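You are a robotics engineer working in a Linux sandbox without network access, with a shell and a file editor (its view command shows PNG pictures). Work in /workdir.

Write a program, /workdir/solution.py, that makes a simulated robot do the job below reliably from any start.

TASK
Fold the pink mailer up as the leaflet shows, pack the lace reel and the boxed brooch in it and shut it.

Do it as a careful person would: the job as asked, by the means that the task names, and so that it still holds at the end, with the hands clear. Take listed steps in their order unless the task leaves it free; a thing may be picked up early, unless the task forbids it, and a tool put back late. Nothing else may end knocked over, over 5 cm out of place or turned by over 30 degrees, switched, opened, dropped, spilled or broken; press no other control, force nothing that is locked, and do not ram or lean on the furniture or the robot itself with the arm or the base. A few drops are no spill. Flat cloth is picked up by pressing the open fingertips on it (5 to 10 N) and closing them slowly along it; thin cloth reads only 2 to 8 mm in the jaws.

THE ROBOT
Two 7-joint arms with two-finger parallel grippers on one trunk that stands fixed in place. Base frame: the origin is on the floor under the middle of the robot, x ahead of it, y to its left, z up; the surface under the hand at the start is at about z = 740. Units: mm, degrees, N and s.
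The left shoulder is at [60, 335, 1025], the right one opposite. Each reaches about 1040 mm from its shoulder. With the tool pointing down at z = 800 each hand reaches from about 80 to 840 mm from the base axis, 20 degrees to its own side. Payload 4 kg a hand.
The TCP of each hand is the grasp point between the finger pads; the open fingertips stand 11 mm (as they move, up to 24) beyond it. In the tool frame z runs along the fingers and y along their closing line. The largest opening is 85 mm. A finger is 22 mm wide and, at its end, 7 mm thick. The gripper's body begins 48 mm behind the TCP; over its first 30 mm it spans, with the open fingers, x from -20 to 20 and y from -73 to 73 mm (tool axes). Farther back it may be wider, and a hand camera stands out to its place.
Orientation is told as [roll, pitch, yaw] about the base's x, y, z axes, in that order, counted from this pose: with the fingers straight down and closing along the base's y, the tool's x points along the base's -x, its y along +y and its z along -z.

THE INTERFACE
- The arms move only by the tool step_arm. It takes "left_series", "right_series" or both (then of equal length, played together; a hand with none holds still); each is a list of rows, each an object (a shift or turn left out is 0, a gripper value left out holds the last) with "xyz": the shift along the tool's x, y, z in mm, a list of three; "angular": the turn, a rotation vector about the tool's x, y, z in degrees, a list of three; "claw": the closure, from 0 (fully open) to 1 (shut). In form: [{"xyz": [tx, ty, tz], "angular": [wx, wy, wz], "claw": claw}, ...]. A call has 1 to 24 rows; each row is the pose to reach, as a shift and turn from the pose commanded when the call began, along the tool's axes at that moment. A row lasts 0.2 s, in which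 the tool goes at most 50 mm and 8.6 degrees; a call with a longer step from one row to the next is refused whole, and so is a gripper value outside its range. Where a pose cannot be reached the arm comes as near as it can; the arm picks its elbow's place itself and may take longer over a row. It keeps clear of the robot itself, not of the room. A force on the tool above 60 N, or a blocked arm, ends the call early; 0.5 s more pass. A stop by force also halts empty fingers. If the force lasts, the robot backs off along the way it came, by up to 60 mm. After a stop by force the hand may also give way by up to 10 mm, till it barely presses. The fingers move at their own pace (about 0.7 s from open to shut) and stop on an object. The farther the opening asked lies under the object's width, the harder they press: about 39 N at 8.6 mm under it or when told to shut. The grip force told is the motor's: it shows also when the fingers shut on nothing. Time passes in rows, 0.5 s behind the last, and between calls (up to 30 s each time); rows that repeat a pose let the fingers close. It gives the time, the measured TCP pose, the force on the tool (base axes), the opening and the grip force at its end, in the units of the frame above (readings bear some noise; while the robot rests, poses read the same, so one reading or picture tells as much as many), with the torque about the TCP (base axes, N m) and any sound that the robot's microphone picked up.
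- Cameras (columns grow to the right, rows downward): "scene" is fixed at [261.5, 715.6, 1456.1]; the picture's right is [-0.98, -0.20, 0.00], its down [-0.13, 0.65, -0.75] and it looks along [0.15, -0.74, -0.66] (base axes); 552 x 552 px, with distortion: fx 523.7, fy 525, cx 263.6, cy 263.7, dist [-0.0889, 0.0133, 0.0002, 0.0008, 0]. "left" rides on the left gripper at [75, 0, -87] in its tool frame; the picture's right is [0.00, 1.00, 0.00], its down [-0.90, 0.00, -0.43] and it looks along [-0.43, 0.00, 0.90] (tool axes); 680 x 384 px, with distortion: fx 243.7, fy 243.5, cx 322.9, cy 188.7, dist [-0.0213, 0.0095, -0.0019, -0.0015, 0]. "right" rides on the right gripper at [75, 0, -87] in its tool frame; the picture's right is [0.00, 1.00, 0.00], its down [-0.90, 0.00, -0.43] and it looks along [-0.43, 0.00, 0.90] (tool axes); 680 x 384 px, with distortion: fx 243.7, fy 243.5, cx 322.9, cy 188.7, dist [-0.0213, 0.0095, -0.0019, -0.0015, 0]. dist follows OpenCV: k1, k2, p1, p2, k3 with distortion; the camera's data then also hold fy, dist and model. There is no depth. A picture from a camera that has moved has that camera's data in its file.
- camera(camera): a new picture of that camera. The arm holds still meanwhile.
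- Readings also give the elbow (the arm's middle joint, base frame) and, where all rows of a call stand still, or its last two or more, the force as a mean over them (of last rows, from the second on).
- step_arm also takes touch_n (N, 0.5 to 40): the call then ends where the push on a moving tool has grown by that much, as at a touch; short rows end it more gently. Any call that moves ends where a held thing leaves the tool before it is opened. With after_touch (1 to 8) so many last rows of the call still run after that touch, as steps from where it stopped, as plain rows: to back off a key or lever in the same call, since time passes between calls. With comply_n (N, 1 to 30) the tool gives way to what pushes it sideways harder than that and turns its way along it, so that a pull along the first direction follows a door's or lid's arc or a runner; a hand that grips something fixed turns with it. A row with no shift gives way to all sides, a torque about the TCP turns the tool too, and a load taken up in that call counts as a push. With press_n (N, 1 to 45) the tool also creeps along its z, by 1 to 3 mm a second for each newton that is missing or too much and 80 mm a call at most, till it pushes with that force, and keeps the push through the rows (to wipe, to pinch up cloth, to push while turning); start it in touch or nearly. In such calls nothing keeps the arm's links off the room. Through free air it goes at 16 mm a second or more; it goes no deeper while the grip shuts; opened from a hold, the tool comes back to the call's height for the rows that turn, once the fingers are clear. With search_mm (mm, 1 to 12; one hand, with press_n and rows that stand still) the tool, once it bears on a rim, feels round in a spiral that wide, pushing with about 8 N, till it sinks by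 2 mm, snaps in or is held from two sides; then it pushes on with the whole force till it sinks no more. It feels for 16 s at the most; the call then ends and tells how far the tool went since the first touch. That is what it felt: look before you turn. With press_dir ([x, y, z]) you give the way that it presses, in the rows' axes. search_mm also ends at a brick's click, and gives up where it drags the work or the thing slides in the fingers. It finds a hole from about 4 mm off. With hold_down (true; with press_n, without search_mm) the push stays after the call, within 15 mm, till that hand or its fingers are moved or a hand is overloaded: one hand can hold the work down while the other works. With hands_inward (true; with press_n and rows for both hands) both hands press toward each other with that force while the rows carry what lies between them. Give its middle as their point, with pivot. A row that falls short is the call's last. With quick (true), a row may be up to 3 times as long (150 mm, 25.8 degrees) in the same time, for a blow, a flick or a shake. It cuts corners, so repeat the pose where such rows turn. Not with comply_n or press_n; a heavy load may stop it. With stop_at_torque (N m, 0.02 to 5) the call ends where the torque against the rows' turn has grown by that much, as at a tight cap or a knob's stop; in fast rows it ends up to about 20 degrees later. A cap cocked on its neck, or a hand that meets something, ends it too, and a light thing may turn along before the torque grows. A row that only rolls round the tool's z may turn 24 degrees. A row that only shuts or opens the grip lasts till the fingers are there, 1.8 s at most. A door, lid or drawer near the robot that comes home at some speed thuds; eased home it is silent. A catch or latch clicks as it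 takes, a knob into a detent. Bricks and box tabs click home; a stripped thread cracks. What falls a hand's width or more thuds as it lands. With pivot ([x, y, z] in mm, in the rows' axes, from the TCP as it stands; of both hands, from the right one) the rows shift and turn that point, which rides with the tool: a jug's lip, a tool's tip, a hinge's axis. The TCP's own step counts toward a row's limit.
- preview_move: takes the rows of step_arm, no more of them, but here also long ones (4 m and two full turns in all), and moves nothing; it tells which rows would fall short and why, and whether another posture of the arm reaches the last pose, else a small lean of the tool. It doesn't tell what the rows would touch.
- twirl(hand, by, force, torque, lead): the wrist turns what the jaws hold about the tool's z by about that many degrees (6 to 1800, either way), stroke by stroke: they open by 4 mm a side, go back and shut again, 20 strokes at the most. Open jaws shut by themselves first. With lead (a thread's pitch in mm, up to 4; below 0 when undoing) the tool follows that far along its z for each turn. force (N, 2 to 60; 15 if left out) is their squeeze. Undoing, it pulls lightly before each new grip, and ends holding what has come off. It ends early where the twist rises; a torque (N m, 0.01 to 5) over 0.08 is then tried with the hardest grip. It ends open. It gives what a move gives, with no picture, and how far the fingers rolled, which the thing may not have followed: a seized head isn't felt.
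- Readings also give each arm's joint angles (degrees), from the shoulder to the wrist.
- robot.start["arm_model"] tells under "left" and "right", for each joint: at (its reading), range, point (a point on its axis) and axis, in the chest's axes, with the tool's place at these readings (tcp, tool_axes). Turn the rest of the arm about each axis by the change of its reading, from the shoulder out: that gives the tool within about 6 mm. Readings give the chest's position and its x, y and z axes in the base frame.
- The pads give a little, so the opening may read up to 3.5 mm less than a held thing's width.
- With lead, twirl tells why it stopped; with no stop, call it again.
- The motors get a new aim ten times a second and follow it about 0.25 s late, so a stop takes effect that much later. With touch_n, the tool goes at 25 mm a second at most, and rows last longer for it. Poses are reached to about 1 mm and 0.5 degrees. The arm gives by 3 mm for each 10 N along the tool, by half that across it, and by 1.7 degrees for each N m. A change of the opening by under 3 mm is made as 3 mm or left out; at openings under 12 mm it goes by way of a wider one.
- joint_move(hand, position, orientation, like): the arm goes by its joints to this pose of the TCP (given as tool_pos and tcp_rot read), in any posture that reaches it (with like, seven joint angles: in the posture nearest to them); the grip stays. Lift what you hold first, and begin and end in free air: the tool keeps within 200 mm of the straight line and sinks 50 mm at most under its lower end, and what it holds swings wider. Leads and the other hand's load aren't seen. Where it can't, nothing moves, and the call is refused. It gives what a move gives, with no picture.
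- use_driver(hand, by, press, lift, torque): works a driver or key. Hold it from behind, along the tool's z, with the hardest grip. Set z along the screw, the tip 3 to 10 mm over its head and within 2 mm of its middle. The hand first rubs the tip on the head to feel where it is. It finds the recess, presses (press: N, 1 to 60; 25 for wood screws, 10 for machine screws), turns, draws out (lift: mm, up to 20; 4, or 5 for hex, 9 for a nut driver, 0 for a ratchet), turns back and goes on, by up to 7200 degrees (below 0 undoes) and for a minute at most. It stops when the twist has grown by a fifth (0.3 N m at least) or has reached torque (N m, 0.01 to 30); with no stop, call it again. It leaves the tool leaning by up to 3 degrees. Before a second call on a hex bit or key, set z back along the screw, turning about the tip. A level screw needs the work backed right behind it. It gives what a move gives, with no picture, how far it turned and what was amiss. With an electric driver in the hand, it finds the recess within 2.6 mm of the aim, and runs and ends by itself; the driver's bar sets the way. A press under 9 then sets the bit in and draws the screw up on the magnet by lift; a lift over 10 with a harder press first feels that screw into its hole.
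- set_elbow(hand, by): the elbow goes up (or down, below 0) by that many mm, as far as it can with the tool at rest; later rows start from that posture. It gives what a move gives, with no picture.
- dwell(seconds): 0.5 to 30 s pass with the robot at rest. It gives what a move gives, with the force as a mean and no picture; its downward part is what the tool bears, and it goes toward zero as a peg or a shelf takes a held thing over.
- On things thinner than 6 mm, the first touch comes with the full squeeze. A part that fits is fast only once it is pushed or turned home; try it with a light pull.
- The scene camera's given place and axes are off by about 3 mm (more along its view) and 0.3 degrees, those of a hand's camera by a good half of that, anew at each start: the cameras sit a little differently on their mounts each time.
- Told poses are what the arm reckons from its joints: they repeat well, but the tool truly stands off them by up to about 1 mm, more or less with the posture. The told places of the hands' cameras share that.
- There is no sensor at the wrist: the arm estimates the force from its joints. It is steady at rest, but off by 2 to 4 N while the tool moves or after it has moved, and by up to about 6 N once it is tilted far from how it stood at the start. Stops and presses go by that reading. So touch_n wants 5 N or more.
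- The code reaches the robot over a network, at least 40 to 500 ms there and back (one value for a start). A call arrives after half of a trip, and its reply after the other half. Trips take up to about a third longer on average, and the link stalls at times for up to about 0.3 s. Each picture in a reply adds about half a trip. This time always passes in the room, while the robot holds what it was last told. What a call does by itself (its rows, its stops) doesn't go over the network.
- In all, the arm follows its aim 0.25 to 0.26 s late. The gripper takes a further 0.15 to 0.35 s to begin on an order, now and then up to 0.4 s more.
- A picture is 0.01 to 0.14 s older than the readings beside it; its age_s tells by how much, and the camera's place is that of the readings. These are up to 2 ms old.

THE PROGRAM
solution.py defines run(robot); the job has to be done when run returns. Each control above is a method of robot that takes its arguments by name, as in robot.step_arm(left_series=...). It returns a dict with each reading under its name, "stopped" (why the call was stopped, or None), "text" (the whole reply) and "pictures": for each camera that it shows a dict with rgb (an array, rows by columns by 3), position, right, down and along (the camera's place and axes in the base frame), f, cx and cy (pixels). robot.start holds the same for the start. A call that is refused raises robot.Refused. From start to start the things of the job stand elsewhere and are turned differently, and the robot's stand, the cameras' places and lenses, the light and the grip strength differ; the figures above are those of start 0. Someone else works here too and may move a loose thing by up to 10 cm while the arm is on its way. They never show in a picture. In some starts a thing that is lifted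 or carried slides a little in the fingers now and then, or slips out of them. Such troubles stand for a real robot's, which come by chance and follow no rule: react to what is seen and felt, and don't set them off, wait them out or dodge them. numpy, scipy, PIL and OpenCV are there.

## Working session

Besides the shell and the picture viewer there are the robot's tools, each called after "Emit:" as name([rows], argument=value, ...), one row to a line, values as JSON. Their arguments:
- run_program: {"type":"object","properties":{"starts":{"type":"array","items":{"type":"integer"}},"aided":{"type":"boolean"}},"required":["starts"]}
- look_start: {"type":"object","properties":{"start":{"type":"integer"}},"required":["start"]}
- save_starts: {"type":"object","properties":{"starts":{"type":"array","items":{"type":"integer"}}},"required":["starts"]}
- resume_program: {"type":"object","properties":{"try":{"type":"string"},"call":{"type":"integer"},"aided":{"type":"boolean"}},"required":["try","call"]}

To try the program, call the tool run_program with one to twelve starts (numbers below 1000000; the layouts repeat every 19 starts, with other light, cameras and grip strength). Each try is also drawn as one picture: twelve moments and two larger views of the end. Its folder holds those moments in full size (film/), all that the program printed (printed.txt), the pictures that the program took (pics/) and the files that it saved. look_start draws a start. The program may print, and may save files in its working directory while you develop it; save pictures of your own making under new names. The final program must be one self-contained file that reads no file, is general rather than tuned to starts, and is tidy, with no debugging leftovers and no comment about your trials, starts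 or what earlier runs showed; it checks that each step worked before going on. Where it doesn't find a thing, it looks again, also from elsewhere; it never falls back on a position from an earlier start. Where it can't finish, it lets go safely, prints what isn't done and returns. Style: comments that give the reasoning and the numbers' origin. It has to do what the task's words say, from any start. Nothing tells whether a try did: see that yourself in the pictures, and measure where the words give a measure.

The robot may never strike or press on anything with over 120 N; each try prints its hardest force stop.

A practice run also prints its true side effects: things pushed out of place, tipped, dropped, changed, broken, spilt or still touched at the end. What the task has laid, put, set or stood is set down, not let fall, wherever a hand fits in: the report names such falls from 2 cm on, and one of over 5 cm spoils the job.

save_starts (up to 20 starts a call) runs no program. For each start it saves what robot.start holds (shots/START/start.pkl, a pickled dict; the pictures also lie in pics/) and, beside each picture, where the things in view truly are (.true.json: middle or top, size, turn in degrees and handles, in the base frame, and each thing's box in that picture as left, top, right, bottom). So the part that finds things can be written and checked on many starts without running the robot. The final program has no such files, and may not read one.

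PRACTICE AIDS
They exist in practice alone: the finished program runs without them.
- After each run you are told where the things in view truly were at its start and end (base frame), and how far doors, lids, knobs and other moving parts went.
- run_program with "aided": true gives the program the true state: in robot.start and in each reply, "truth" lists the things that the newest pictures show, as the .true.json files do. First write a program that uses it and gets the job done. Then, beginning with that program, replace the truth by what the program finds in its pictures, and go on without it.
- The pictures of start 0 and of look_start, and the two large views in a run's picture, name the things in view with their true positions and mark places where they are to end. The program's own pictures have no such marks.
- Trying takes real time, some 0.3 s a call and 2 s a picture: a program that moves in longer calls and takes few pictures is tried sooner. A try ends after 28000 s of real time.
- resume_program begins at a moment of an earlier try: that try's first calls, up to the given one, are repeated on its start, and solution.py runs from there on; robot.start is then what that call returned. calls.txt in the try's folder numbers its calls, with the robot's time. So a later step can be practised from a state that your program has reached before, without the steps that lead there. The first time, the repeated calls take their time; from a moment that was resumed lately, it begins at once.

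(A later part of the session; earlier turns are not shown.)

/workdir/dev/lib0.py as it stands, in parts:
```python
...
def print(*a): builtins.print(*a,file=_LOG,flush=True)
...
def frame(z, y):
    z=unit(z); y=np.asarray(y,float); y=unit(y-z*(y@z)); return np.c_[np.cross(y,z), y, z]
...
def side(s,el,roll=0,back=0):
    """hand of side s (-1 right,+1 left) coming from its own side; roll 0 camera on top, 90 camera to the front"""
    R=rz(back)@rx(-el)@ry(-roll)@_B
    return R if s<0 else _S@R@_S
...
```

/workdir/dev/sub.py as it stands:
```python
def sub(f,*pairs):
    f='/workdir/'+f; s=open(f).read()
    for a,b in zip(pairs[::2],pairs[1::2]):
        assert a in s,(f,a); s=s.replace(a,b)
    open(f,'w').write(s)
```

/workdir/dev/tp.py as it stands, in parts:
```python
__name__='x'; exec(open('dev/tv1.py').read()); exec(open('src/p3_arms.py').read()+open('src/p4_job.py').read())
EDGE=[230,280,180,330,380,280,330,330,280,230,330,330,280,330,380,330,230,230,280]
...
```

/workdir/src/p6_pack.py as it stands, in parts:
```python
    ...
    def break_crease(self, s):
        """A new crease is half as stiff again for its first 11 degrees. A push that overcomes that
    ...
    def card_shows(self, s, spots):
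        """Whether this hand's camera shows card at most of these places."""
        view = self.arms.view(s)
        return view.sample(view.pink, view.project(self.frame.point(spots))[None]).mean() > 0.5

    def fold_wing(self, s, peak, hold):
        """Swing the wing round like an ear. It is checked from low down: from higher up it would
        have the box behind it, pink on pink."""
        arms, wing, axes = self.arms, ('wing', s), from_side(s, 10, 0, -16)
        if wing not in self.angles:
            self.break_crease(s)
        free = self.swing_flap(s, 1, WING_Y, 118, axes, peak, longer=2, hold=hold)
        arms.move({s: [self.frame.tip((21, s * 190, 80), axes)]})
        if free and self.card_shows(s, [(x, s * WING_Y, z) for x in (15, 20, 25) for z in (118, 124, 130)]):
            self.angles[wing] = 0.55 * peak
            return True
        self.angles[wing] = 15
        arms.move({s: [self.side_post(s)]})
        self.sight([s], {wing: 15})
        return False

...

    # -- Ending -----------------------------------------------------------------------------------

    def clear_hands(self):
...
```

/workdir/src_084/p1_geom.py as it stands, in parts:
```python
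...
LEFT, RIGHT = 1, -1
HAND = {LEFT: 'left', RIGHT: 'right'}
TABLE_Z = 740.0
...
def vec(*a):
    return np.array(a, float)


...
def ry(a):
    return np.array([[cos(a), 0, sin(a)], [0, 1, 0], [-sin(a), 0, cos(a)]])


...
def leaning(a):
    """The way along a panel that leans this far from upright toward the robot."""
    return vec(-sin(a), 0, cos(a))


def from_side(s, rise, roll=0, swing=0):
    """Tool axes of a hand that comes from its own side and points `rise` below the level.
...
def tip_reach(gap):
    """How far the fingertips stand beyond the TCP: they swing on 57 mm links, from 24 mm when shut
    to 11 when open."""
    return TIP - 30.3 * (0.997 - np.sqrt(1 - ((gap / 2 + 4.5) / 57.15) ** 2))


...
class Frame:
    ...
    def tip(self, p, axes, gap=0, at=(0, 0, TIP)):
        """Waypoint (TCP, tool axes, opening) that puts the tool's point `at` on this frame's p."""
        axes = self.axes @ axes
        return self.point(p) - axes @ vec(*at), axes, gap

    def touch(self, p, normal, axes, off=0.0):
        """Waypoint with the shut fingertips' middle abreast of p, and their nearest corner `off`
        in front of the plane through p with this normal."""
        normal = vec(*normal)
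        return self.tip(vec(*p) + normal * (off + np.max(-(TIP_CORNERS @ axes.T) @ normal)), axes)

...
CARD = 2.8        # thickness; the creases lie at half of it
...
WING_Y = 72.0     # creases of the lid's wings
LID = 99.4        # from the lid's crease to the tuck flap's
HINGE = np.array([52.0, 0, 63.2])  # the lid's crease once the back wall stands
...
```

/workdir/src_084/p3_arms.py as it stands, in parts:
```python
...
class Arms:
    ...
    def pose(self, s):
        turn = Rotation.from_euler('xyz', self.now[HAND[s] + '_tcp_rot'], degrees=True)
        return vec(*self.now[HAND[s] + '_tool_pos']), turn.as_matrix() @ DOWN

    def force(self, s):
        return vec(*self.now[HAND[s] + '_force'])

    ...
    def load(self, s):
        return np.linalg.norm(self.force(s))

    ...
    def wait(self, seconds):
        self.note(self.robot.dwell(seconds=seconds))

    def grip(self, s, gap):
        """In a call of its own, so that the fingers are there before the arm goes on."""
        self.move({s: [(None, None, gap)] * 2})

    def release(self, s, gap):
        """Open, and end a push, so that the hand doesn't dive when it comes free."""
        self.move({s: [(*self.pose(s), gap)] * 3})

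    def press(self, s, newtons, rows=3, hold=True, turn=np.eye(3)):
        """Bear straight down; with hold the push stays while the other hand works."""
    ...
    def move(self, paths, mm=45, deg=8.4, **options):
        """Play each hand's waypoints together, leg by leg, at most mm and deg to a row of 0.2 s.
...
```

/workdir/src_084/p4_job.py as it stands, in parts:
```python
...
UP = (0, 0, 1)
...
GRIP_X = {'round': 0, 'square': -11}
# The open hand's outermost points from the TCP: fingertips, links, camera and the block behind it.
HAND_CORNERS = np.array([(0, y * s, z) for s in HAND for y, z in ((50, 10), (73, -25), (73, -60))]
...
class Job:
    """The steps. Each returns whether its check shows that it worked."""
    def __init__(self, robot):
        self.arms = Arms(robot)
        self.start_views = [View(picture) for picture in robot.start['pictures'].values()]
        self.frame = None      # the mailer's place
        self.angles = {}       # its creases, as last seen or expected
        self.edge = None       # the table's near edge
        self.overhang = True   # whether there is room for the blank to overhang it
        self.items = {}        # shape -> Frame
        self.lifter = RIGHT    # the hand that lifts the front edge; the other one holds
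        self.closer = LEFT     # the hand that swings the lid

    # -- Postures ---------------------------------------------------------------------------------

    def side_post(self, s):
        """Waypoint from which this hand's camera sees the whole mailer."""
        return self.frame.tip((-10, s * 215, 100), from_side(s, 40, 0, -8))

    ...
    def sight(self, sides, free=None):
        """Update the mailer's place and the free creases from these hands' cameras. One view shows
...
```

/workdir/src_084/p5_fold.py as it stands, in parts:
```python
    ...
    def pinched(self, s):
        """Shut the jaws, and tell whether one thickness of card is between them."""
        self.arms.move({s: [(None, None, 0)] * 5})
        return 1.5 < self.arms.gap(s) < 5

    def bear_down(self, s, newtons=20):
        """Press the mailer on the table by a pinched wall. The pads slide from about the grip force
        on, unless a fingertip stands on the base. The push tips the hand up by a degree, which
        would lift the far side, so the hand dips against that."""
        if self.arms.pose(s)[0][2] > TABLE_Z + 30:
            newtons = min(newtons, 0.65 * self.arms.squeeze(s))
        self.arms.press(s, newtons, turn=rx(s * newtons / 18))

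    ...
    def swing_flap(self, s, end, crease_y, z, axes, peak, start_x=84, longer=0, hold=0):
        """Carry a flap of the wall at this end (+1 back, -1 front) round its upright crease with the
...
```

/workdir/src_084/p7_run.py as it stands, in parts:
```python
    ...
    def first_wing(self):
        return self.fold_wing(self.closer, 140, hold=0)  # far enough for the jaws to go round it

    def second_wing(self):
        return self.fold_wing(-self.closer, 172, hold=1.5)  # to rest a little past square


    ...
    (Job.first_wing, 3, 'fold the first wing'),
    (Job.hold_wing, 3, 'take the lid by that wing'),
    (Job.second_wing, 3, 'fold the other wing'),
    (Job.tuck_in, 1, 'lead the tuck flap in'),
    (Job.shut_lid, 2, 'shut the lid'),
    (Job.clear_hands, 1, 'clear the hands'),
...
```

View /workdir/runs/084_start78/film.png

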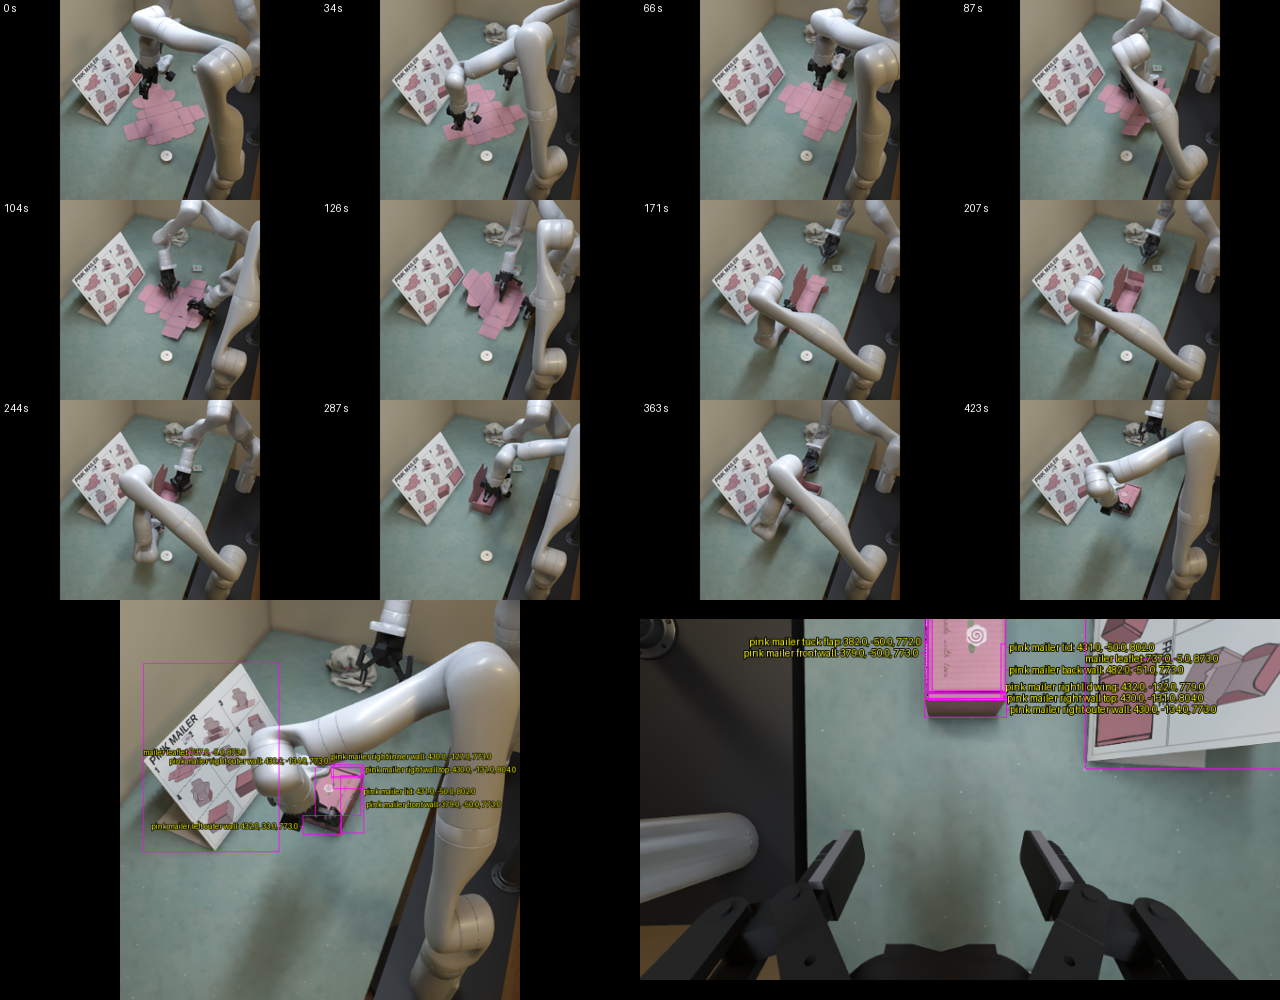

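```bash
cd /workdir && cat > dev/inbox.py <<'EOF'
import glob,json,sys,numpy as np
from PIL import Image,ImageDraw
tiles=[]
for d in sorted(sum((glob.glob('runs/%s_*'%p) for p in sys.argv[1:]),[])):
    fs=sorted(f for f in glob.glob(d+'/pics/*.json') if 'scene' not in f and 'true' not in f)
    # the look into the box: hand straight down, TCP about 149 mm above the table
    c=[]
    for f in fs:
        j=json.load(open(f))
        if abs(j['position'][2]-(740+149+87))<3 and abs(j['along'][2]+0.9)<0.02: c.append(f)
    im=Image.open(c[-1][:-5]+'.png').convert('RGB').crop((200,60,460,280)) if c else Image.new('RGB',(260,220))
    ImageDraw.Draw(im).text((4,4),d.split('_')[-1]+' n=%d'%len(c),fill=(255,255,0)); tiles.append(im)
W=5; M=Image.new('RGB',(260*W,220*((len(tiles)+W-1)//W)))
for i,t in enumerate(tiles): M.paste(t,(260*(i%W),220*(i//W)))
M.save('v/inbox.png')
EOF
python dev/inbox.py 084; for d in runs/084_*; do echo $d $(grep -c . $d/calls.txt) "$(cat $d/printed.txt)"; done; sed -n 1,5p runs/084_start64/calls.txt; grep -il "held thing\|thud" runs/084_*/calls.txt
```

```text
runs/084_start63 183 The mailer is folded, packed and shut.
runs/084_start64 209 The mailer is folded, packed and shut.
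runs/084_start65 186 The mailer is folded, packed and shut.
runs/084_start67 184 The mailer is folded, packed and shut.
runs/084_start70 188 The mailer is folded, packed and shut.
runs/084_start71 189 The mailer is folded, packed and shut.
runs/084_start72 183 The mailer is folded, packed and shut.
runs/084_start73 184 The mailer is folded, packed and shut.
runs/084_start78 205 The mailer is folded, packed and shut.
runs/084_start80 189 The mailer is folded, packed and shut.
1 1.0 s step_arm
2 12.2 s joint_move
3 13.2 s step_arm
4 25.5 s joint_move
5 27.6 s step_arm
```

View /workdir/v/inbox.png

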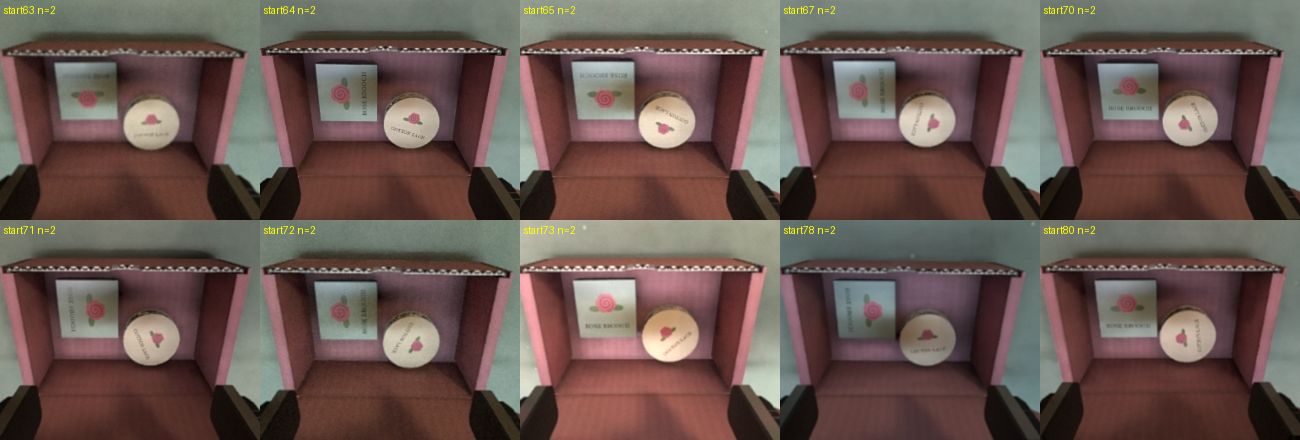

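```bash
cd /workdir
cat dev/build.py dev/harness.py dev/L dev/S; sed -n 1,60p dev/geo.py; grep -n "hold_lid" runs/081_start69/log.txt | head
```

```text
"""build.py steps(comma list | a..b) [run_dir state_name] [+extra.py]   or   build.py final"""
import sys,glob,pickle,base64,re
args=[a for a in sys.argv[1:] if not a.startswith('+')]; extra=''.join(open(a[1:]).read() for a in sys.argv[1:] if a.startswith('+'))
src=''.join(open(f).read() for f in sorted(glob.glob('/workdir/src/p*.py')))
if args[0]=='final':
    open('/workdir/solution.py','w').write(src.rstrip()+'\n'); sys.exit()
steps=args[0].split(',')
if '..' in args[0]:
    order=re.findall(r'\(Job\.(\w+),',src); a,b=args[0].split('..'); steps=order[order.index(a) if a else 0:order.index(b)+1 if b else None]
n,st=0,None
if len(args)>1:
    d=glob.glob('/workdir/runs/%s*'%args[1])[0]; S=pickle.load(open(d+'/states.pkl','rb')); n,st=S[args[2] if len(args)>2 else steps[0] if steps[0] in S else 'end']
    st=base64.b64encode(st).decode(); print('resume',d.split('/')[-1],'call',n)
open('/workdir/solution.py','w').write(src+open('/workdir/dev/harness.py').read()+extra+'\nRUN_STEPS=%r\nFIRST_CALL=%d\nSTATE=%r\n'%(steps,n,st))
print(steps)

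# ======================= development harness (not part of the final program) =======================
import pickle, sys, traceback, time as _time, base64
np.set_printoptions(suppress=True, precision=1, linewidth=250)
_LOG = open('log.txt', 'w')
def log(*a): print(*a, file=_LOG, flush=True)
TRUTH, RECORD, JOINTS = {}, [], []
SHORT = {'front':'fw','back':'bw','lid':'l','tuck':'tf','back ear':'be','front ear':'fe','wing':'lw','outer':'ow','top':'wt','inner':'iw'}
def short(n): return SHORT[n] if isinstance(n,str) else ('l' if n[1]>0 else 'r')+SHORT[n[0]]
def true_angles(): return {''.join(w[0] for w in n.split()[2:]): t['now'] for n, t in TRUTH.items() if 'now' in t}
def true_pose():
    m = TRUTH.get('pink mailer')
    return None if not m else vec(m['centre'][0], m['centre'][1], wrap(m['yaw'] + 90))
class Spy:
    def __init__(s, robot, n0): s.r, s.start, s.Refused, s.n, s.arms, s.prev, s.where = robot, robot.start, robot.Refused, n0, None, {}, ''; s.see(robot.start)
    def see(s, o):
        for t in o.get('truth') or []: TRUTH[t['name']] = t
    def __getattr__(s, name):
        def call(**kw):
            try: o = getattr(s.r, name)(**kw)
            except s.Refused as e: log('!! REFUSED', name, str(e)[:80], kw.get('hand'), np.round(kw.get('position', 0))); raise
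            s.n += 1; s.see(o)
            fr = [f for f in traceback.extract_stack()[:-1] if f.name not in ('move','play','view','<listcomp>','<dictcomp>','sight','wait','grip','press','call','release','pinched','bear_down','sight_creases','tuck_shows','card_shows')][-1]
            if name == 'camera':
                RECORD.append((s.n, kw['camera'], {k: dict(v) for k, v in TRUTH.items()})); return o
            JOINTS.append((s.n, name, kw, {k: v for k, v in o.items() if k not in ('pictures', 'truth')}))
            A = true_angles(); ch = ' '.join('%s=%.0f' % (k, v) for k, v in sorted(A.items()) if abs(v - s.prev.get(k, 0)) >= 1.5)
            s.prev.update({k: v for k, v in A.items() if abs(v - s.prev.get(k, 0)) >= 1.5})
            txt = ''
            for h in HAND:
                if HAND[h] + '_series' in kw or name != 'step_arm':
                    e = np.linalg.norm(vec(*o[HAND[h] + '_tool_pos']) - s.arms.aim[h][0])
                    txt += ' %s F%d,%d,%d e%.0f g%.0f' % (HAND[h][0], *np.round(o[HAND[h] + '_force']), e, o[HAND[h] + '_finger_gap'])
                    if 'press_n' in kw: txt += ' z%.1f G%d' % (o[HAND[h] + '_tool_pos'][2] - 740, o[HAND[h] + '_finger_force'])
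                    if wrist_room(h, s.arms.aim[h]) < 256: txt += ' NEAR'
                    J, E = np.round(o[HAND[h] + '_joint angles']).astype(int), o[HAND[h] + '_elbow']
                    if abs(E[1]) > 600 or E[2] < 900: txt += ' ELBOW%d,%d' % (E[1], E[2])
                    if (J[5] > 0 and fr.name not in ('crease_back','fold_front','crease_on_table')) or J[5] < -114 or max(abs(J[4]), abs(J[6])) > 172 or name == 'joint_move' and kw['hand'] == HAND[h]: txt += ' J%s' % J
            txt += ''.join(' TEXT ' + l[:170] for l in o['text'].splitlines() if ':' not in l[:20] and 'joints allow' not in l and 'still pressing' not in l and not o.get('stopped'))
            m = TRUTH.get('pink mailer'); tp = true_pose()
            where = '' if tp is None else '[%d %d %d t%d]' % (*tp, m.get('tilt', 0))
            where, s.where = ('' if where == getattr(s, 'where', '') else where), where
            log('%d t%.0f %s:%d%s' % (s.n, o['time'], fr.name[:12], fr.lineno, txt), where, ch,
                ('HEARD %s' % o['heard']) if o.get('heard') else '', ('STOP %s' % o['stopped'][:80]) if o.get('stopped') else '')
            return o
        return call
def describe(job, seen):
    tp, A = true_pose(), true_angles(); f = seen.frame
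    e = vec(f.x, f.y, f.yaw) - (0 if tp is None else tp); e[2] = wrap(e[2])
    log('   sight', e, '+-', vec(*[seen.spread[k] for k in ('x','y','yaw')]), 'n%d' % seen.support,
        ' '.join('%s %.0f(%.0f)' % (short(k), seen.angles[k], A.get(short(k), np.nan)) for k in seen.spread if k not in ('x','y','yaw')))
_sight = Job.sight
def sight(self, *a, **k):
    RECORD.append(('sight', (self.frame.x, self.frame.y, self.frame.yaw), dict(self.angles), a, k, dict(self.arms.mounts)))
    seen = _sight(self, *a, **k); describe(self, seen); return seen
Job.sight = sight
_sc = Job.sight_creases
def sight_creases(self, s, free):
    r = _sc(self, s, free); A = true_angles()
    log('   creases', ' '.join('%s %.0f(%.0f)' % (short(k), r[k], A.get(short(k), np.nan)) for k in free)); return r
Job.sight_creases = sight_creases
_sb = Job.sight_blank
def sight_blank(self):
    r = _sb(self); f = self.frame; tp = true_pose()
    log('   blank x-e %.1f yaw %.1f' % (f.x - np.polyval(self.edge, f.y), f.yaw), '' if tp is None else vec(f.x, f.y, f.yaw) - tp, '' if r else 'LOST'); return r
Job.sight_blank = sight_blank
_cs = Job.card_shows
def card_shows(self, s, spots):
    v = self.arms.view(s); px = v.project(self.frame.point(spots))[None]
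    log('   card %.2f' % v.sample(v.pink, px).mean(), v.sample(v.rgb, px).mean((0, 1)).round(), 'table', np.median(v.rgb[v.table], 0).round())
    return v.sample(v.pink, px).mean() > 0.5
Job.card_shows = card_shows
_ts = Job.tuck_shows
def tuck_shows(self, s, lid):
    r = _ts(self, s, lid); log('   tuck_shows', r); return r
Job.tuck_shows = tuck_shows
_fit = fit_item
def fit_item(view, x, y, z, shape, reach=14):
    r = _fit(view, x, y, z, shape, reach)
    if reach > 14: log('   fit', shape, '%.2f' % r[0], vec(r[1].x, r[1].y, r[1].yaw), TRUTH.get(ITEM_NAME[shape], {}).get('centre'))
    return r
def state(job):
    F = lambda f: f and (f.x, f.y, f.yaw)
    d = {k: v for k, v in job.__dict__.items() if k not in ('arms', 'start_views', 'frame', 'items')}
    return dict(d, frame=F(job.frame), items={k: F(v) for k, v in job.items.items()}, aim=dict(job.arms.aim), strained=set(job.arms.strained), mounts=job.arms.mounts, clicks=job.arms.clicks)
def restore(job, d):
    d = dict(d); job.arms.strained = d.pop('strained', set(HAND)); job.arms.aim, job.arms.mounts, job.arms.clicks = d.pop('aim'), d.pop('mounts'), d.pop('clicks')
    job.frame = Frame(*d.pop('frame')); job.items = {k: Frame(*v) for k, v in d.pop('items').items()}; job.__dict__.update(d)
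def run(robot):
    spy = Spy(robot, FIRST_CALL); job = Job(spy); spy.arms = job.arms; STATES = {}
    if STATE: restore(job, pickle.loads(base64.b64decode(STATE)))
    try:
        for name in RUN_STEPS:
            STATES[name] = (spy.n, pickle.dumps(state(job), 2)); pickle.dump(STATES, open('states.pkl', 'wb'))
            for attempt in range(max([n for f, n, _ in STEPS if f.__name__ == name] + [1])):
                if getattr(job, name)(): break
                log('!! %s did not work' % name)
            else: raise Failed(name)
            tp = true_pose(); f = job.frame
            log('== %s done; call %d; frame %s err %s' % (name, spy.n, vec(f.x, f.y, f.yaw), None if tp is None else vec(f.x, f.y, f.yaw) - tp))
            if name.startswith('pack') or name == 'shut_lid':
                for k, n in ITEM_NAME.items():
                    if n in TRUTH and tp is not None: log('   ', n, 'true', Frame(*tp).local(TRUTH[n]['centre']), TRUTH[n].get('yaw'), TRUTH[n].get('tilt'), 'seen', job.frame.local(job.items[k].origin), job.items[k].yaw)
            if name == 'survey': log('   edge', job.edge * (57, 1), {k: vec(v.x, v.y, v.yaw) for k, v in job.items.items()})
            if name == 'place_blank': log('   mounts', job.arms.mounts, 'lifter', job.lifter)
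        STATES['end'] = (spy.n, pickle.dumps(state(job), 2)); pickle.dump(STATES, open('states.pkl', 'wb'))
        log('ALL DONE', ' '.join('%s=%.0f' % kv for kv in sorted(true_angles().items())))
    except Exception:
        log(traceback.format_exc()[-700:]); print('FAILED', sys.exc_info()[1])
    pickle.dump(RECORD, open('record.pkl', 'wb')); pickle.dump(JOINTS, open('joints.pkl', 'wb'))
#!/bin/bash
# L [run prefix] [first line]
d=$(ls -d /workdir/runs/${1}* | tail -1); echo $d; sed '/^  File/d;/^    [~^]/d' $d/log.txt | grep -v "^== " | cut -c1-190 | tail -n +${2:-1}
#!/usr/bin/env python3
import sys,glob,re
for d in sorted(glob.glob('/workdir/runs/%s*'%sys.argv[1])):
    try: L=open(d+'/log.txt').read().splitlines()
    except Exception: continue
    print('#',d.split('/')[-1]); errs=[]; out=[]
    for i,l in enumerate(L):
        l=l.rstrip()
        m=re.match(r' +sight \[(.*?)\].* n(\d+)',l)
        if m: errs.append('%s/%s'%(','.join('%.0f'%float(x) for x in m.group(1).split()),m.group(2))); continue
        F=[max(abs(int(v)) for v in f) for f in re.findall(r'F(-?\d+),(-?\d+),(-?\d+)',l)]
        if l.startswith('== shut_lid') : out+=[x.split('seen')[0] for x in L[i+1:i+3] if 'true' in x]
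        if l.startswith('== hold_back_wall'): out.append('grip '+' '.join(re.findall(r'z[\d.]+ G\d+',''.join(L[i:i+4]))))
        if re.search(r'^!!|STOP (?!.*held thing)|TEXT|ELBOW|Error|Failed|ALL DONE|swing:.*l=6[0-3]|tuck_shows True|line \d+',l) or (F and max(F)>36) or ('take_posture' in l and int(l.split()[0])>6): out.append(l[:190])
    print('  sights',' '.join(errs)); print('\n'.join('  '+o for o in out))
import numpy as np, cv2
from scipy.spatial.transform import Rotation as Rot
from scipy.spatial import cKDTree
def V(*a): return np.array(a,float)
def boxpts(x,y,z,s=3.):
    g=[np.linspace(a,b,max(2,int(abs(b-a)/s)+1)) for a,b in (x,y,z)]
    P=np.stack(np.meshgrid(*g,indexing='ij'),-1)
    m=np.ones(P.shape[:3],bool); m[1:-1,1:-1,1:-1]=False
    return P[m]
def bar(a,b,r,hx):
    a,b=V(*a),V(*b); L=np.linalg.norm(b-a); u=(b-a)/L; n=V(-u[1],u[0])
    P=boxpts((-hx,hx),(-r*.7,L+r*.7),(-r,r)); yz=a+P[:,1:2]*u+P[:,2:3]*n
    return np.c_[P[:,0],yz]
def cyl(r,z0,z1):
    a,z=np.meshgrid(np.linspace(0,6.283,50),np.arange(z0,z1,5.)); return np.c_[r*np.cos(a.ravel()),r*np.sin(a.ravel()),z.ravel()]
def tipz(gap): return -32.7+np.sqrt(57.15**2-(gap/2-5.2+9.5)**2*0-(gap/2+0.0-5.0)**2*1.0) if False else 24-57.15*(np.cos(np.arcsin(4.5/57.15))-np.cos(np.arcsin((gap/2+4.5)/57.15)))*13/24.5
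def grip(gap):
    g=gap/2; t=tipz(gap); P={'pad':[],'link':[]}
    for s in (1,-1):
        m=V(1,s,1); k=g/42.5
        P['pad']+=[boxpts((-11,11),(g,g+7),(t-37,t),2)*m, boxpts((-11,11),(g+7,g+13),(t-39,t-6),2)*m]
        P['link']+=[bar((g+12,t-45),(g+24+3*k,t-47),6,14)*m, bar((g+24+3*k,t-47),(57+9*k**.5,-64-25*k),6,17)*m, bar((g+10,t-45),(13,-82),6,19)*m]
    P={k:np.vstack(v) for k,v in P.items()}
    P['palm']=np.vstack([boxpts((-20,20),(-22,22),(-70,-48)),boxpts((-20,20),(-42,42),(-100,-70))])
    P['body']=np.vstack([cyl(38,-215,-93),cyl(46,-355,-215)])
    P['block']=boxpts((-55,-30),(-18,18),(-125,-80))
    P['cam']=np.vstack([boxpts((66,101),(-15,15),(-117,-81)),boxpts((38,70),(-5,5),(-125,-102)),boxpts((38,82),(-45,45),(-180,-140),5)])
    return P
def mir(p): return [(x,-y) for x,y in p]
ear=[(54.5,79.8),(112,79.8),(111,103.5),(96.5,128),(58.5,128),(54.5,124)]
wing=[(116.5,72),(121,90),(131,105),(143,117),(157,127),(187,127),(206,72)]
PAN={'base':(None,None,None,[(-51.6,-83.2),(51.6,-83.2),(51.6,83.2),(-51.6,83.2)]),
 'fw':('base',(-51.6,0),(0,1),[(-113.5,-79.8),(-51.6,-79.8),(-51.6,79.8),(-113.5,79.8)]),
 'bw':('base',(51.6,0),(0,-1),[(114.8,-79.8),(51.6,-79.8),(51.6,79.8),(114.8,79.8)]),
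 'l':('bw',(114.8,0),(0,-1),[(114.8,-72),(214.2,-72),(214.2,72),(114.8,72)]),
 'tf':('l',(214.2,0),(0,-1),[(214.2,-69),(255,-69),(266,-64),(270.4,-53),(270.4,53),(266,64),(255,69),(214.2,69)])}
for n,s in (('l',1),('r',-1)):
    f=(lambda p:p) if s>0 else mir
    PAN[n+'be']=('bw',(0,s*79.8),(s,0),f(ear)); PAN[n+'fe']=('fw',(0,s*79.8),(s,0),f([(-x,y) for x,y in ear]))
    PAN[n+'lw']=('l',(0,s*72),(s,0),f(wing))
    PAN[n+'ow']=('base',(0,s*83.2),(s,0),f([(-53,83.2),(53,83.2),(53,146.3),(-53,146.3)]))
    PAN[n+'wt']=(n+'ow',(0,s*146.3),(s,0),f([(-49,146.3),(49,146.3),(49,153),(-49,153)]))
    PAN[n+'iw']=(n+'wt',(0,s*153),(s,0),f([(-48.5,153),(48.5,153),(46,214.5),(-46,214.5)]))
def xf(n,A):
    par,p,ax,_=PAN[n]
    if par is None: return np.eye(3),V(0,0,1.4)
    R,t=xf(par,A); Q=Rot.from_rotvec(V(*ax,0)*np.radians(A.get(n,0))).as_matrix(); p=V(*p,0)
    return R@Q, t+R@(p-Q@p)
def polydist(q,poly):
    poly=np.array(poly,float); a=poly; b=np.roll(poly,-1,0); d=b-a
    t=np.clip(((q[:,None]-a)*d).sum(-1)/(d*d).sum(-1),0,1); e=q[:,None]-a-t[...,None]*d
    cr=d[:,0]*(q[:,None,1]-a[:,1])-d[:,1]*(q[:,None,0]-a[:,0]); ins=(cr>=0).all(1)|(cr<=0).all(1)
    return np.where(ins,0,np.linalg.norm(e,axis=-1).min(1))
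def world(p,R,gap): return {k:v@R.T+p for k,v in grip(gap).items()}
def clear(p,R,gap,A,lim=8,skip=()):
    out=[]
    for k,W in world(p,R,gap).items():
        if W[:,2].min()<lim: out.append('%s-table %.0f'%(k,W[:,2].min()))
        for n in PAN:
            if n in skip: continue
151:141 t307 hold_lid:1326 l F-1,0,1 e1 g0 r F1,0,-1 e1 g0    
154:145 t311 hold_lid:1330 r F2,-2,-2 e1 g36 [428 -122 -1 t0]   
155:146 t313 hold_lid:1331 r F1,-1,-1 e1 g3 [429 -123 -1 t0]   
156:147 t314 hold_lid:1335 r F3,-2,17 e1 g3 z118.7 G32 [429 -123 0 t1] l=2  
157:== hold_lid done; call 147; frame [ 429.3 -121.2   -0.6] err [ 0.3  1.8 -0.6]
```

```bash
cd /workdir && python - <<'EOF'
p=open('src/p6_pack.py').read()
a=p.index('    def fold_wing(self, s, peak, hold):')
new='''    def fold_wing(self, s):
        """Swing the wing round like an ear, so that it rests a little past square. It is checked
        from low down: from higher up it would have the box behind it, pink on pink."""
        arms, wing, axes = self.arms, ('wing', s), from_side(s, 10, 0, -16)
        if wing not in self.angles:
            self.break_crease(s)
        free = self.swing_flap(s, 1, WING_Y, 118, axes, 172, longer=2, hold=1.5)
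        arms.move({s: [self.frame.tip((21, s * 190, 80), axes)]})
        if free and self.card_shows(s, [(x, s * WING_Y, z) for x in (15, 20, 25) for z in (118, 124, 130)]):
            self.angles[wing] = 94
            return True
        self.angles[wing] = 15
        arms.move({s: [self.side_post(s)]})
        self.sight([s], {wing: 15})
        return False

    def astride_tuck(self, tuck, y, gap):
        """Waypoint of the closer's jaws round the tuck flap of the upright lid, from the side. This
        far from the crease, the inner finger clears the folded wing up to 90 degrees."""
        place = HINGE + LID * leaning(0) + 33 * leaning(tuck) + vec(0, self.closer * y, 0)
        return self.frame.tip(place, ry(-tuck) @ from_side(self.closer, 10), gap)

    def hold_tuck(self):
        """Take the lid over by its tuck flap, so that the other hand is free for its wing."""
        arms, s = self.arms, self.closer
        arms.move({s: [self.astride_tuck(0, y, 36) for y in (150, 110, 38)]})
        if not self.pinched(s):
            arms.grip(s, 36)
            arms.move({s: [self.astride_tuck(0, 150, 36)]})
            return False
        self.bear_down(s, 15)
        return True

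    def on_side_wall(self, y, z):
        """Waypoint of the other hand's shut, level fingers. The wing passes at |y| = 74."""
        s = -self.closer
        return self.frame.touch((15, s * y, z), UP, from_side(s, 4))

    def hold_side_wall(self):
        self.arms.move({-self.closer: [self.on_side_wall(*stop) for stop in ((130, 76), (79, 74), (79, 68))]})
        self.arms.press(-self.closer, 20)

    def bend_tuck(self):
        """Turn the pinched flap, and leave it at about half that angle. Unbent, a push on it would
        swing the lid instead."""
        arms, s = self.arms, self.closer
        self.hold_side_wall()
        arms.release(s, 0)
        arms.move({s: [self.astride_tuck(tuck, 38, 0) for tuck in (15, 30, 45, 60, 75, 85, 85, 85, 70, 55, 45)]}, deg=5)
        arms.grip(s, 30)
        arms.move({s: [self.astride_tuck(45, 110, 30), self.side_post(s)]})
        self.angles.update({'lid': 0, 'tuck': 30})
        return self.sight([s], {'lid': 5, 'tuck': 10}).angles['tuck'] > 35

    def across_lid(self, front, pitch):
        """Waypoint of the closer's open jaws, from above, with the near fingertip's lowest corner
        at `front` and the far one higher by this pitch."""
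        s = self.closer
        place = front + STRADDLE / 2 * leaning(pitch - 90) - vec(0, s * 10, 0)
        return self.frame.tip(place, ry(-pitch) @ from_side(s, 60), STRADDLE, at=(-11, 0, tip_reach(STRADDLE)))

    def on_tuck(self, lid, tuck, radius=42):
        """The near finger on the tuck flap, and the far one on the lid as soon as it leans enough."""
        front = HINGE + LID * leaning(lid) + radius * leaning(lid + tuck) + CARD / 2 * leaning(lid + tuck - 90)
        below_lid = (HINGE - front) @ leaning(lid - 90) + CARD / 2
        return self.across_lid(front, max(lid - np.degrees(np.arccos(below_lid / STRADDLE)), -12))

    def on_lid(self, lid, off=CARD / 2):
        """The far finger alone on the lid, near its front."""
        return self.across_lid(HINGE + 76 * leaning(lid) + off * leaning(lid - 90) - vec(STRADDLE, 0, 0), 0)

    def tuck_in(self):
        """The open jaws straddle the crease between lid and tuck flap: one finger swings the lid,
        and the other keeps the flap bent till its tip is behind the front wall."""
        arms, s, bend = self.arms, self.closer, self.tuck_bend
        self.tuck_bend += 6
        lid, tuck = self.angles['lid'], self.angles['tuck']
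        position, axes, gap = self.on_tuck(lid, tuck - 15)
        high = vec(*position[:2], TABLE_Z + 250)
        arms.move({s: [(vec(*arms.aim[s][0][:2], high[2]), None, gap), (high, axes, gap), (position, axes, gap)]})
        stops = (lid, tuck), (lid, 75), (np.clip(lid, 8, 47), 92), (np.clip(lid, 22, 45), 100), (48, bend, 45)
        arms.move({s: [self.on_tuck(*stop) for stop in stops]}, mm=12, deg=5)
        stops = (57, bend, 44), (62, bend - 2, 38), (65, bend - 5, 33)
        return arms.move({s: [self.on_tuck(*stop) for stop in stops]}, touch_n=10)

    def shut_lid(self):
        """Lead the tuck flap in, press the lid home, and wait while its crease takes the set."""
        arms, s = self.arms, self.closer
        if arms.force(-s)[2] < 8:
            self.hold_side_wall()
        if self.angles['lid'] > 60:
            arms.move({s: [self.frame.tip((-40, s * 140, 200), from_side(s, 60), STRADDLE), self.on_lid(50, 40)]})
        if self.angles['lid'] > 60 or self.tuck_in():
            arms.move({s: [self.on_lid(lid) for lid in (67, 78, 88)]}, touch_n=12)
            arms.press(s, 10, rows=6, hold=False)
            arms.wait(3)
        position = arms.pose(s)[0]
        arms.move({s: [(position + vec(0, 0, 15), None, None)]}, mm=4)
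        # Seen from low down, a lid ajar shows against the table. The fit starts from one, since a
        # shut lid fits inside any outline.
        low = {side: self.frame.tip((-10, side * 215, 90), from_side(side, 22, 0, -8)) for side in HAND}
        arms.move({s: [(position + vec(0, 0, 110), None, None), (position + vec(0, s * 160, 110), None, None), low[s]],
                   -s: [self.on_side_wall(79, 76), self.on_side_wall(140, 80), low[-s]]})
        arms.wait(3)
        self.angles.update({'lid': 70, 'tuck': 108})
        return self.sight(HAND, {'lid': 8, 'tuck': 8}).angles['lid'] > 83
'''
open('src/p6_pack.py','w').write(p[:a]+new)
exec(open('dev/sub.py').read())
sub('src/p7_run.py','''        return self.fold_wing(self.closer, 140, hold=0)  # far enough for the jaws to go round it''','''        return self.fold_wing(self.closer)''',
'''        return self.fold_wing(-self.closer, 172, hold=1.5)  # to rest a little past square''','''        return self.fold_wing(-self.closer)''',
"""    (Job.hold_wing, 3, 'take the lid by that wing'),""","""    (Job.hold_tuck, 3, 'take the lid by its tuck flap'),""",
"""    (Job.tuck_in, 1, 'lead the tuck flap in'),
    (Job.shut_lid, 2, 'shut the lid'),""","""    (Job.bend_tuck, 1, 'bend the tuck flap'),
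    (Job.shut_lid, 3, 'shut the lid'),""")
sub('src/p4_job.py','''        self.closer = LEFT     # the hand that swings the lid
''','''        self.closer = LEFT     # the hand that swings the lid
        self.tuck_bend = 112   # the tuck flap's tip clears the front wall from 106 degrees on
''','''# The open hand's outermost''','''STRADDLE = 50       # opening with which the jaws reach about 42 mm down both the lid and its tuck flap
# The open hand's outermost''')
h=open('dev/harness.py').read()
i=h.index('_ts = Job.tuck_shows'); j=h.index('_fit = fit_item')
open('dev/harness.py','w').write(h[:i]+h[j:])
EOF
grep -n "tuck_shows\|hold_wing" dev/fake.py; for d in runs/080_* runs/081_*; do echo $d $(grep -m1 "hold_lid.* G" $d/log.txt | grep -o "G[0-9]*") $(grep "== hold_lid" $d/log.txt); done; timeout 550 python dev/fake.py | sed 's/crease_ba.*pack_reel:l!//' | cut -c1-260
```

```text
67:    job.arms.gap=lambda s:{'hold_wing':6,'roll_side':9,'pick_up':53,'break_crease':0}.get(traceback.extract_stack()[-2].name,3)
runs/080_start51 G24 == hold_lid done; call 168; frame [448.7 -63.5 -0.4] err [-0.3 0.5 0.6]
runs/080_start59 G17 == hold_lid done; call 173; frame [429.1 -55.6 -0.4] err [-0.9 0.4 -0.4]
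runs/081_start48 G26 == hold_lid done; call 146; frame [449.2 -38.3 -0.6] err [ 0.2 -0.3 0.4]
runs/081_start53 G25 == hold_lid done; call 143; frame [ 453.8 -141.7 -0.7] err [ 0.8 -2.7 0.3]
runs/081_start57 G16 == hold_lid done; call 155; frame [429. -7.9 -0.4] err [0. 0.1 0.6]
runs/081_start58 G30 == hold_lid done; call 144; frame [433.3 -28.5 -0.2] err [ 0.3 0.5 -0.2]
runs/081_start62 G35 == hold_lid done; call 143; frame [427.3 -5.7 1.1] err [-0.7 -0.7 0.1]
runs/081_start66 G30 == hold_lid done; call 148; frame [430.4 -93.5 -0.5] err [0.4 1.5 0.5]
runs/081_start68 G18 == hold_lid done; call 156; frame [450.7 77.8 1.9] err [ 1.7 -1.2 -0.1]
runs/081_start69 G32 == hold_lid done; call 147; frame [ 429.3 -121.2 -0.6] err [ 0.3 1.8 -0.6]Traceback (most recent call last):
  File "/workdir/dev/fake.py", line 4, in <module>
    exec(''.join(open(f).read() for f in sorted(glob.glob('/workdir/src/p*.py'))))
    ~~~~^^^^^^^^^^^^^^^^^^^^^^^^^^^^^^^^^^^^^^^^^^^^^^^^^^^^^^^^^^^^^^^^^^^^^^^^^^
  File "<string>", line 1527, in <module>
AttributeError: type object 'Job' has no attribute 'clear_hands'
```

```bash
cd /workdir && python - <<'EOF'
o=open('src_084/p6_pack.py').read()
t=o[o.index('\n    # -- Ending'):]
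print(t[:200], '...', t[-200:])
open('src/p6_pack.py','a').write(t)
EOF
sed -n 55,90p dev/fake.py
```

```text
    # -- Ending -----------------------------------------------------------------------------------

    def clear_hands(self):
        self.arms.move({s: [self.frame.tip((-30, s * 230, 230), from_si ... gap(s) + 12, 85))
            back = arms.aim[s][0] - 80 * arms.aim[s][1][:, 2]
            arms.move({s: [(back, None, None), (vec(*back[:2], max(back[2], TABLE_Z + 200)), None, None)]}, touch_n=20)

            q=q2
        s.q[hand]=q; s.t+=2; s.note(); return s.reply()
class Seen: pass
def install(job,n):
    T=truth(n); m=T['pink mailer']; blank=Frame(*m['centre'][:2],wrap(m['yaw']+90))
    items={k:Frame(*T[v]['centre'][:2],wrap(T[v]['yaw'],90) if k=='square' else 0) for k,v in ITEM_NAME.items()}
    G=globals(); job.arms.view=lambda s:1; job.card_shows=lambda s,spots: len(spots)==9
    G['find_blank']=lambda v:job.frame or blank; G['find_table_edge']=lambda v:vec(0,EDGES[n]); G['find_items']=lambda v:items
    def sighting(v,frame,angles,free=None,sway=0):
        r=Seen(); r.frame,r.angles,r.support=frame,dict(angles),500; return r
    G['Sighting']=sighting; G['calibrate']=lambda v,f:(job.arms.mounts,f,900)
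    G['find_rose']=lambda v,i:vec(0,0); G['fit_item']=lambda v,x,y,z,shape,reach=0:(1,Frame(x,y,items[shape].yaw))
    job.arms.gap=lambda s:{'hold_wing':6,'roll_side':9,'pick_up':53,'break_crease':0}.get(traceback.extract_stack()[-2].name,3)
    Arms.miss=lambda self,s:0; Arms.settle=lambda self,s:self.strained.discard(s)
    if 'take_posture' in Arms.__dict__ and not hasattr(Arms,'_tp'):
        Arms._tp=Arms.take_posture
        def tp(self,s,p,R,j): self._tp(s,p,R,j); self.aim[s]=(p,R)
        Arms.take_posture=tp
def dry(n):
    r=Fake(n); job=Job(r); install(job,n); r.job=job; r.fail=''
    try:
        for f,_,_ in STEPS:
            r.step=f.__name__
            if not f(job): r.fail+=' !'+r.step
    except Exception as e: r.fail+=' %s: %r'%(r.step,e); r.tb=traceback.format_exc()
    return r
def report(n):
    r=dry(n); j=r.job; T=truth(n); y0=T['pink mailer']['centre'][1]; out='%d edge %d y0 %d lifter %d closer %d t%.0f%s'%(n,EDGES[n],y0,j.lifter,j.closer,r.t,r.fail+r.jm[20:])
    steps=list(dict.fromkeys(x['step'] for x in r.rows)); bad=[]
    for st in steps:
        R=[x for x in r.rows if x['step']==st]; t=''
        for s,h in HAND.items():
            Q=np.array([x[h][0] for x in R]); E=np.array([x[h][1] for x in R]); W=np.array([x[h][2] for x in R]); M=np.array([x[h][4] for x in R]); lim=np.degrees(r.K[h].lim)
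            mg=np.minimum(Q-lim[:,0],lim[:,1]-Q).min(0); ey=max((s*E[:,1]).max(),(s*W[:,1]).max()); wall=(780+s*y0)-ey
            u=''
            if (wall<WALL and (s==RIGHT or BOTH)) or VERB: u+=' wall%.0f'%wall
```

```bash
cd /workdir && sed -i "s/r=Seen(); r.frame,r.angles,r.support=frame,dict(angles),500; return r/r=Seen(); r.frame,r.angles,r.support=frame,dict(angles),500; r.angles.update({'tuck':47} if angles.get('tuck')==30 else {'lid':91} if angles.get('lid')==70 else {}); return r/" dev/fake.py && timeout 550 python dev/fake.py | sed 's/!let_go_of_box//; s/ crease_ba[^|]*//; s/| second_roll[^|]*//; s/| let_go_of_box[^|]*//' | cut -c1-230; python dev/build.py hold_lid.. 081_start57 hold_lid
```

```text
0 edge 230 y0 -24 lifter 1 closer 1 t364 | pack_reel l: mast96 | bend_tuck l: lim[6]
1 edge 280 y0 30 lifter 1 closer 1 t382 
2 edge 180 y0 73 lifter 1 closer 1 t412 | place_blank r: lim[4] | crease_back l: mast129 | pack_reel l: mast112
3 edge 330 y0 31 lifter -1 closer 1 t381 
4 edge 380 y0 -117 lifter 1 closer 1 t367 | crease_back ARMS136 | hold_lid r: lim[6] | second_wing r: lim[6] | bend_tuck r: lim[6] | shut_lid r: lim[6]
5 edge 280 y0 -24 lifter -1 closer 1 t366 | pack_reel l: mast87 | hold_tuck l: lim[6] | bend_tuck l: lim[6] | shut_lid l: mast137
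6 edge 330 y0 -63 lifter 1 closer 1 t365 | pack_reel l: mast112 | bend_tuck l: lim[6] | shut_lid l: mast137
7 edge 330 y0 -148 lifter 1 closer 1 t393 | crease_back ARMS147 | hold_lid r: lim[6] | second_wing r: lim[6] | bend_tuck r: lim[6] | shut_lid r: lim[6]
8 edge 280 y0 -64 lifter 1 closer 1 t368 | pack_reel l: mast107 | hold_lid r: lim[6] | second_wing r: lim[6] | bend_tuck l: lim[6] r: lim[6] | shut_lid l: mast114 r: lim[6]
9 edge 230 y0 -171 lifter 1 closer 1 t367 | hold_back_wall r: lim[4] | pack_reel l: mast119 | hold_lid r: lim[6] | second_wing r: lim[6] | bend_tuck r: lim[6] | shut_lid l: mast135 r: lim[6]
10 edge 330 y0 -13 lifter 1 closer 1 t381 
11 edge 330 y0 93 lifter -1 closer 1 t382 
12 edge 280 y0 -80 lifter 1 closer 1 t382 | hold_lid r: lim[6] | second_wing r: lim[6] | bend_tuck r: lim[6] | shut_lid r: lim[6]
13 edge 330 y0 12 lifter 1 closer 1 t381 | shut_lid r: lim[6]
14 edge 380 y0 -11 lifter -1 closer 1 t366 | hold_tuck l: lim[6] | bend_tuck l: lim[6]
15 edge 330 y0 -109 lifter 1 closer 1 t366 | pack_reel l: mast110 | hold_lid r: lim[6] | second_wing r: lim[6] | bend_tuck l: lim[6] r: lim[6] | shut_lid l: mast108 r: lim[6]
16 edge 230 y0 75 lifter -1 closer 1 t366 | pack_reel l: mast82 lim[4] | first_wing l: lim[6] | hold_tuck l: lim[6] | bend_tuck l: lim[6]
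17 edge 230 y0 -170 lifter 1 closer 1 t382 | hold_back_wall r: lim[4] | hold_lid r: lim[6] | second_wing r: lim[6] | bend_tuck r: lim[6] | shut_lid r: lim[6]
18 edge 280 y0 60 lifter 1 closer 1 t381 
resume 081_start57 call 148
['hold_lid', 'first_wing', 'hold_tuck', 'second_wing', 'bend_tuck', 'shut_lid', 'clear_hands']
```

Emit:
resume_program(try="081_start57", call=148, aided=true)

```text
start 57: the program ran to its end; ended at 378 s after 36 calls; force stops 0; side effects: mailer right roll is still touched; picture: runs/085_start57/film.png
truly, at the start (base frame, mm): pink mailer middle [376.0, -24.0, 741.0], turned -91.0 degrees; lace reel middle [366.0, 316.0, 749.0], turned -76.0 degrees; pink mailer inside top [380.0, -24.0, 743.0], turned -91.0 degrees; boxed brooch middle [426.0, -339.0, 749.0], turned 124.0 degrees; pink mailer left inner wall middle [379.0, 159.0, 741.0], turned to -0.0 degrees (shut 90.0, open 0.0); pink mailer left back ear middle [459.0, 77.0, 741.0], turned to 0.0 degrees (shut 90.0, open 0.0); pink mailer left wall top middle [378.0, 125.0, 741.0], turned to -0.0 degrees (shut 90.0, open 0.0); pink mailer left lid wing middle [542.0, 68.0, 741.0], turned to 0.0 degrees (shut 90.0, open 0.0); pink mailer left outer wall middle [378.0, 91.0, 741.0], turned to -0.0 degrees (shut 90.0, open 0.0); pink mailer right inner wall middle [372.0, -208.0, 741.0], turned to -0.0 degrees (shut 90.0, open 0.0); pink mailer right wall top middle [373.0, -174.0, 741.0], turned to -0.0 degrees (shut 90.0, open 0.0); pink mailer right outer wall middle [374.0, -139.0, 741.0], turned to -0.0 degrees (shut 90.0, open 0.0); pink mailer right back ear middle [455.0, -128.0, 741.0], turned to 0.0 degrees (shut 90.0, open 0.0); pink mailer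 right front ear middle [292.0, -125.0, 741.0], turned to -0.0 degrees (shut 90.0, open 0.0); pink mailer right lid wing middle [538.0, -122.0, 741.0], turned to 0.0 degrees (shut 90.0, open 0.0); pink mailer left front ear middle [296.0, 80.0, 741.0], turned to -0.0 degrees (shut 90.0, open 0.0)
truly, at the end (base frame, mm): pink mailer middle [430.0, -9.0, 741.0], turned -91.0 degrees; lace reel middle [449.0, 16.0, 752.0], turned -145.0 degrees; pink mailer inside top [434.0, -9.0, 743.0], turned -91.0 degrees; boxed brooch middle [420.0, -41.0, 752.0], turned 179.0 degrees; pink mailer right wall top middle [429.0, -88.0, 804.0], turned to 93.8 degrees (shut 90.0, open 0.0); pink mailer right lid wing middle [457.0, -80.0, 854.0], turned to 94.1 degrees (shut 90.0, open 0.0); pink mailer right outer wall middle [429.0, -92.0, 773.0], turned to 90.4 degrees (shut 90.0, open 0.0); pink mailer right inner wall middle [429.0, -85.0, 773.0], turned to 85.5 degrees (shut 90.0, open 0.0); pink mailer right front ear middle [400.0, -88.0, 772.0], turned to 90.0 degrees (shut 90.0, open 0.0); pink mailer lid middle [481.0, -10.0, 854.0], turned to 1.2 degrees (shut 90.0, open 0.0); pink mailer back wall middle [482.0, -10.0, 773.0], turned to 89.6 degrees (shut 90.0, open 0.0); pink mailer front wall middle [379.0, -8.0, 773.0], turned to 89.7 degrees (shut 90.0, open 0.0); pink mailer tuck flap middle [462.0, -9.0, 925.0], turned to 40.2 degrees (shut 90.0, open 0.0); pink mailer left wall top middle [431.0, 71.0, 804.0], turned to 94.4 degrees (shut 90.0, open 0.0); pink mailer left lid wing middle [459.0, 61.0, 854.0], turned to 95.0 degrees (shut 90.0, open 0.0); pink mailer left outer wall middle [431.0, 75.0, 773.0], turned to 89.6 degrees (shut 90.0, open 0.0)
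truly, parts that move: pink mailer left inner wall turns from 90 (shut) to 0 (open) degrees: -0 at the start, -0 to 109.6 on the way, 84.9 at the end; pink mailer left back ear turns from 90 (shut) to 0 (open) degrees: 0 at the start, -0.8 to 163.6 on the way, 89.4 at the end; pink mailer left wall top turns from 90 (shut) to 0 (open) degrees: -0 at the start, -0.1 to 98.5 on the way, 94.4 at the end; pink mailer left lid wing turns from 90 (shut) to 0 (open) degrees: 0 at the start, 0 to 167.5 on the way, 95 at the end; pink mailer left outer wall turns from 90 (shut) to 0 (open) degrees: -0 at the start, -0 to 90.3 on the way, 89.6 at the end; pink mailer right inner wall turns from 90 (shut) to 0 (open) degrees: -0 at the start, -0 to 99.8 on the way, 85.5 at the end; pink mailer right wall top turns from 90 (shut) to 0 (open) degrees: -0 at the start, -0 to 99.3 on the way, 93.8 at the end; pink mailer right outer wall turns from 90 (shut) to 0 (open) degrees: -0 at the start, -0 to 90.4 on the way, 90.4 at the end
FAILED bend_tuck
```

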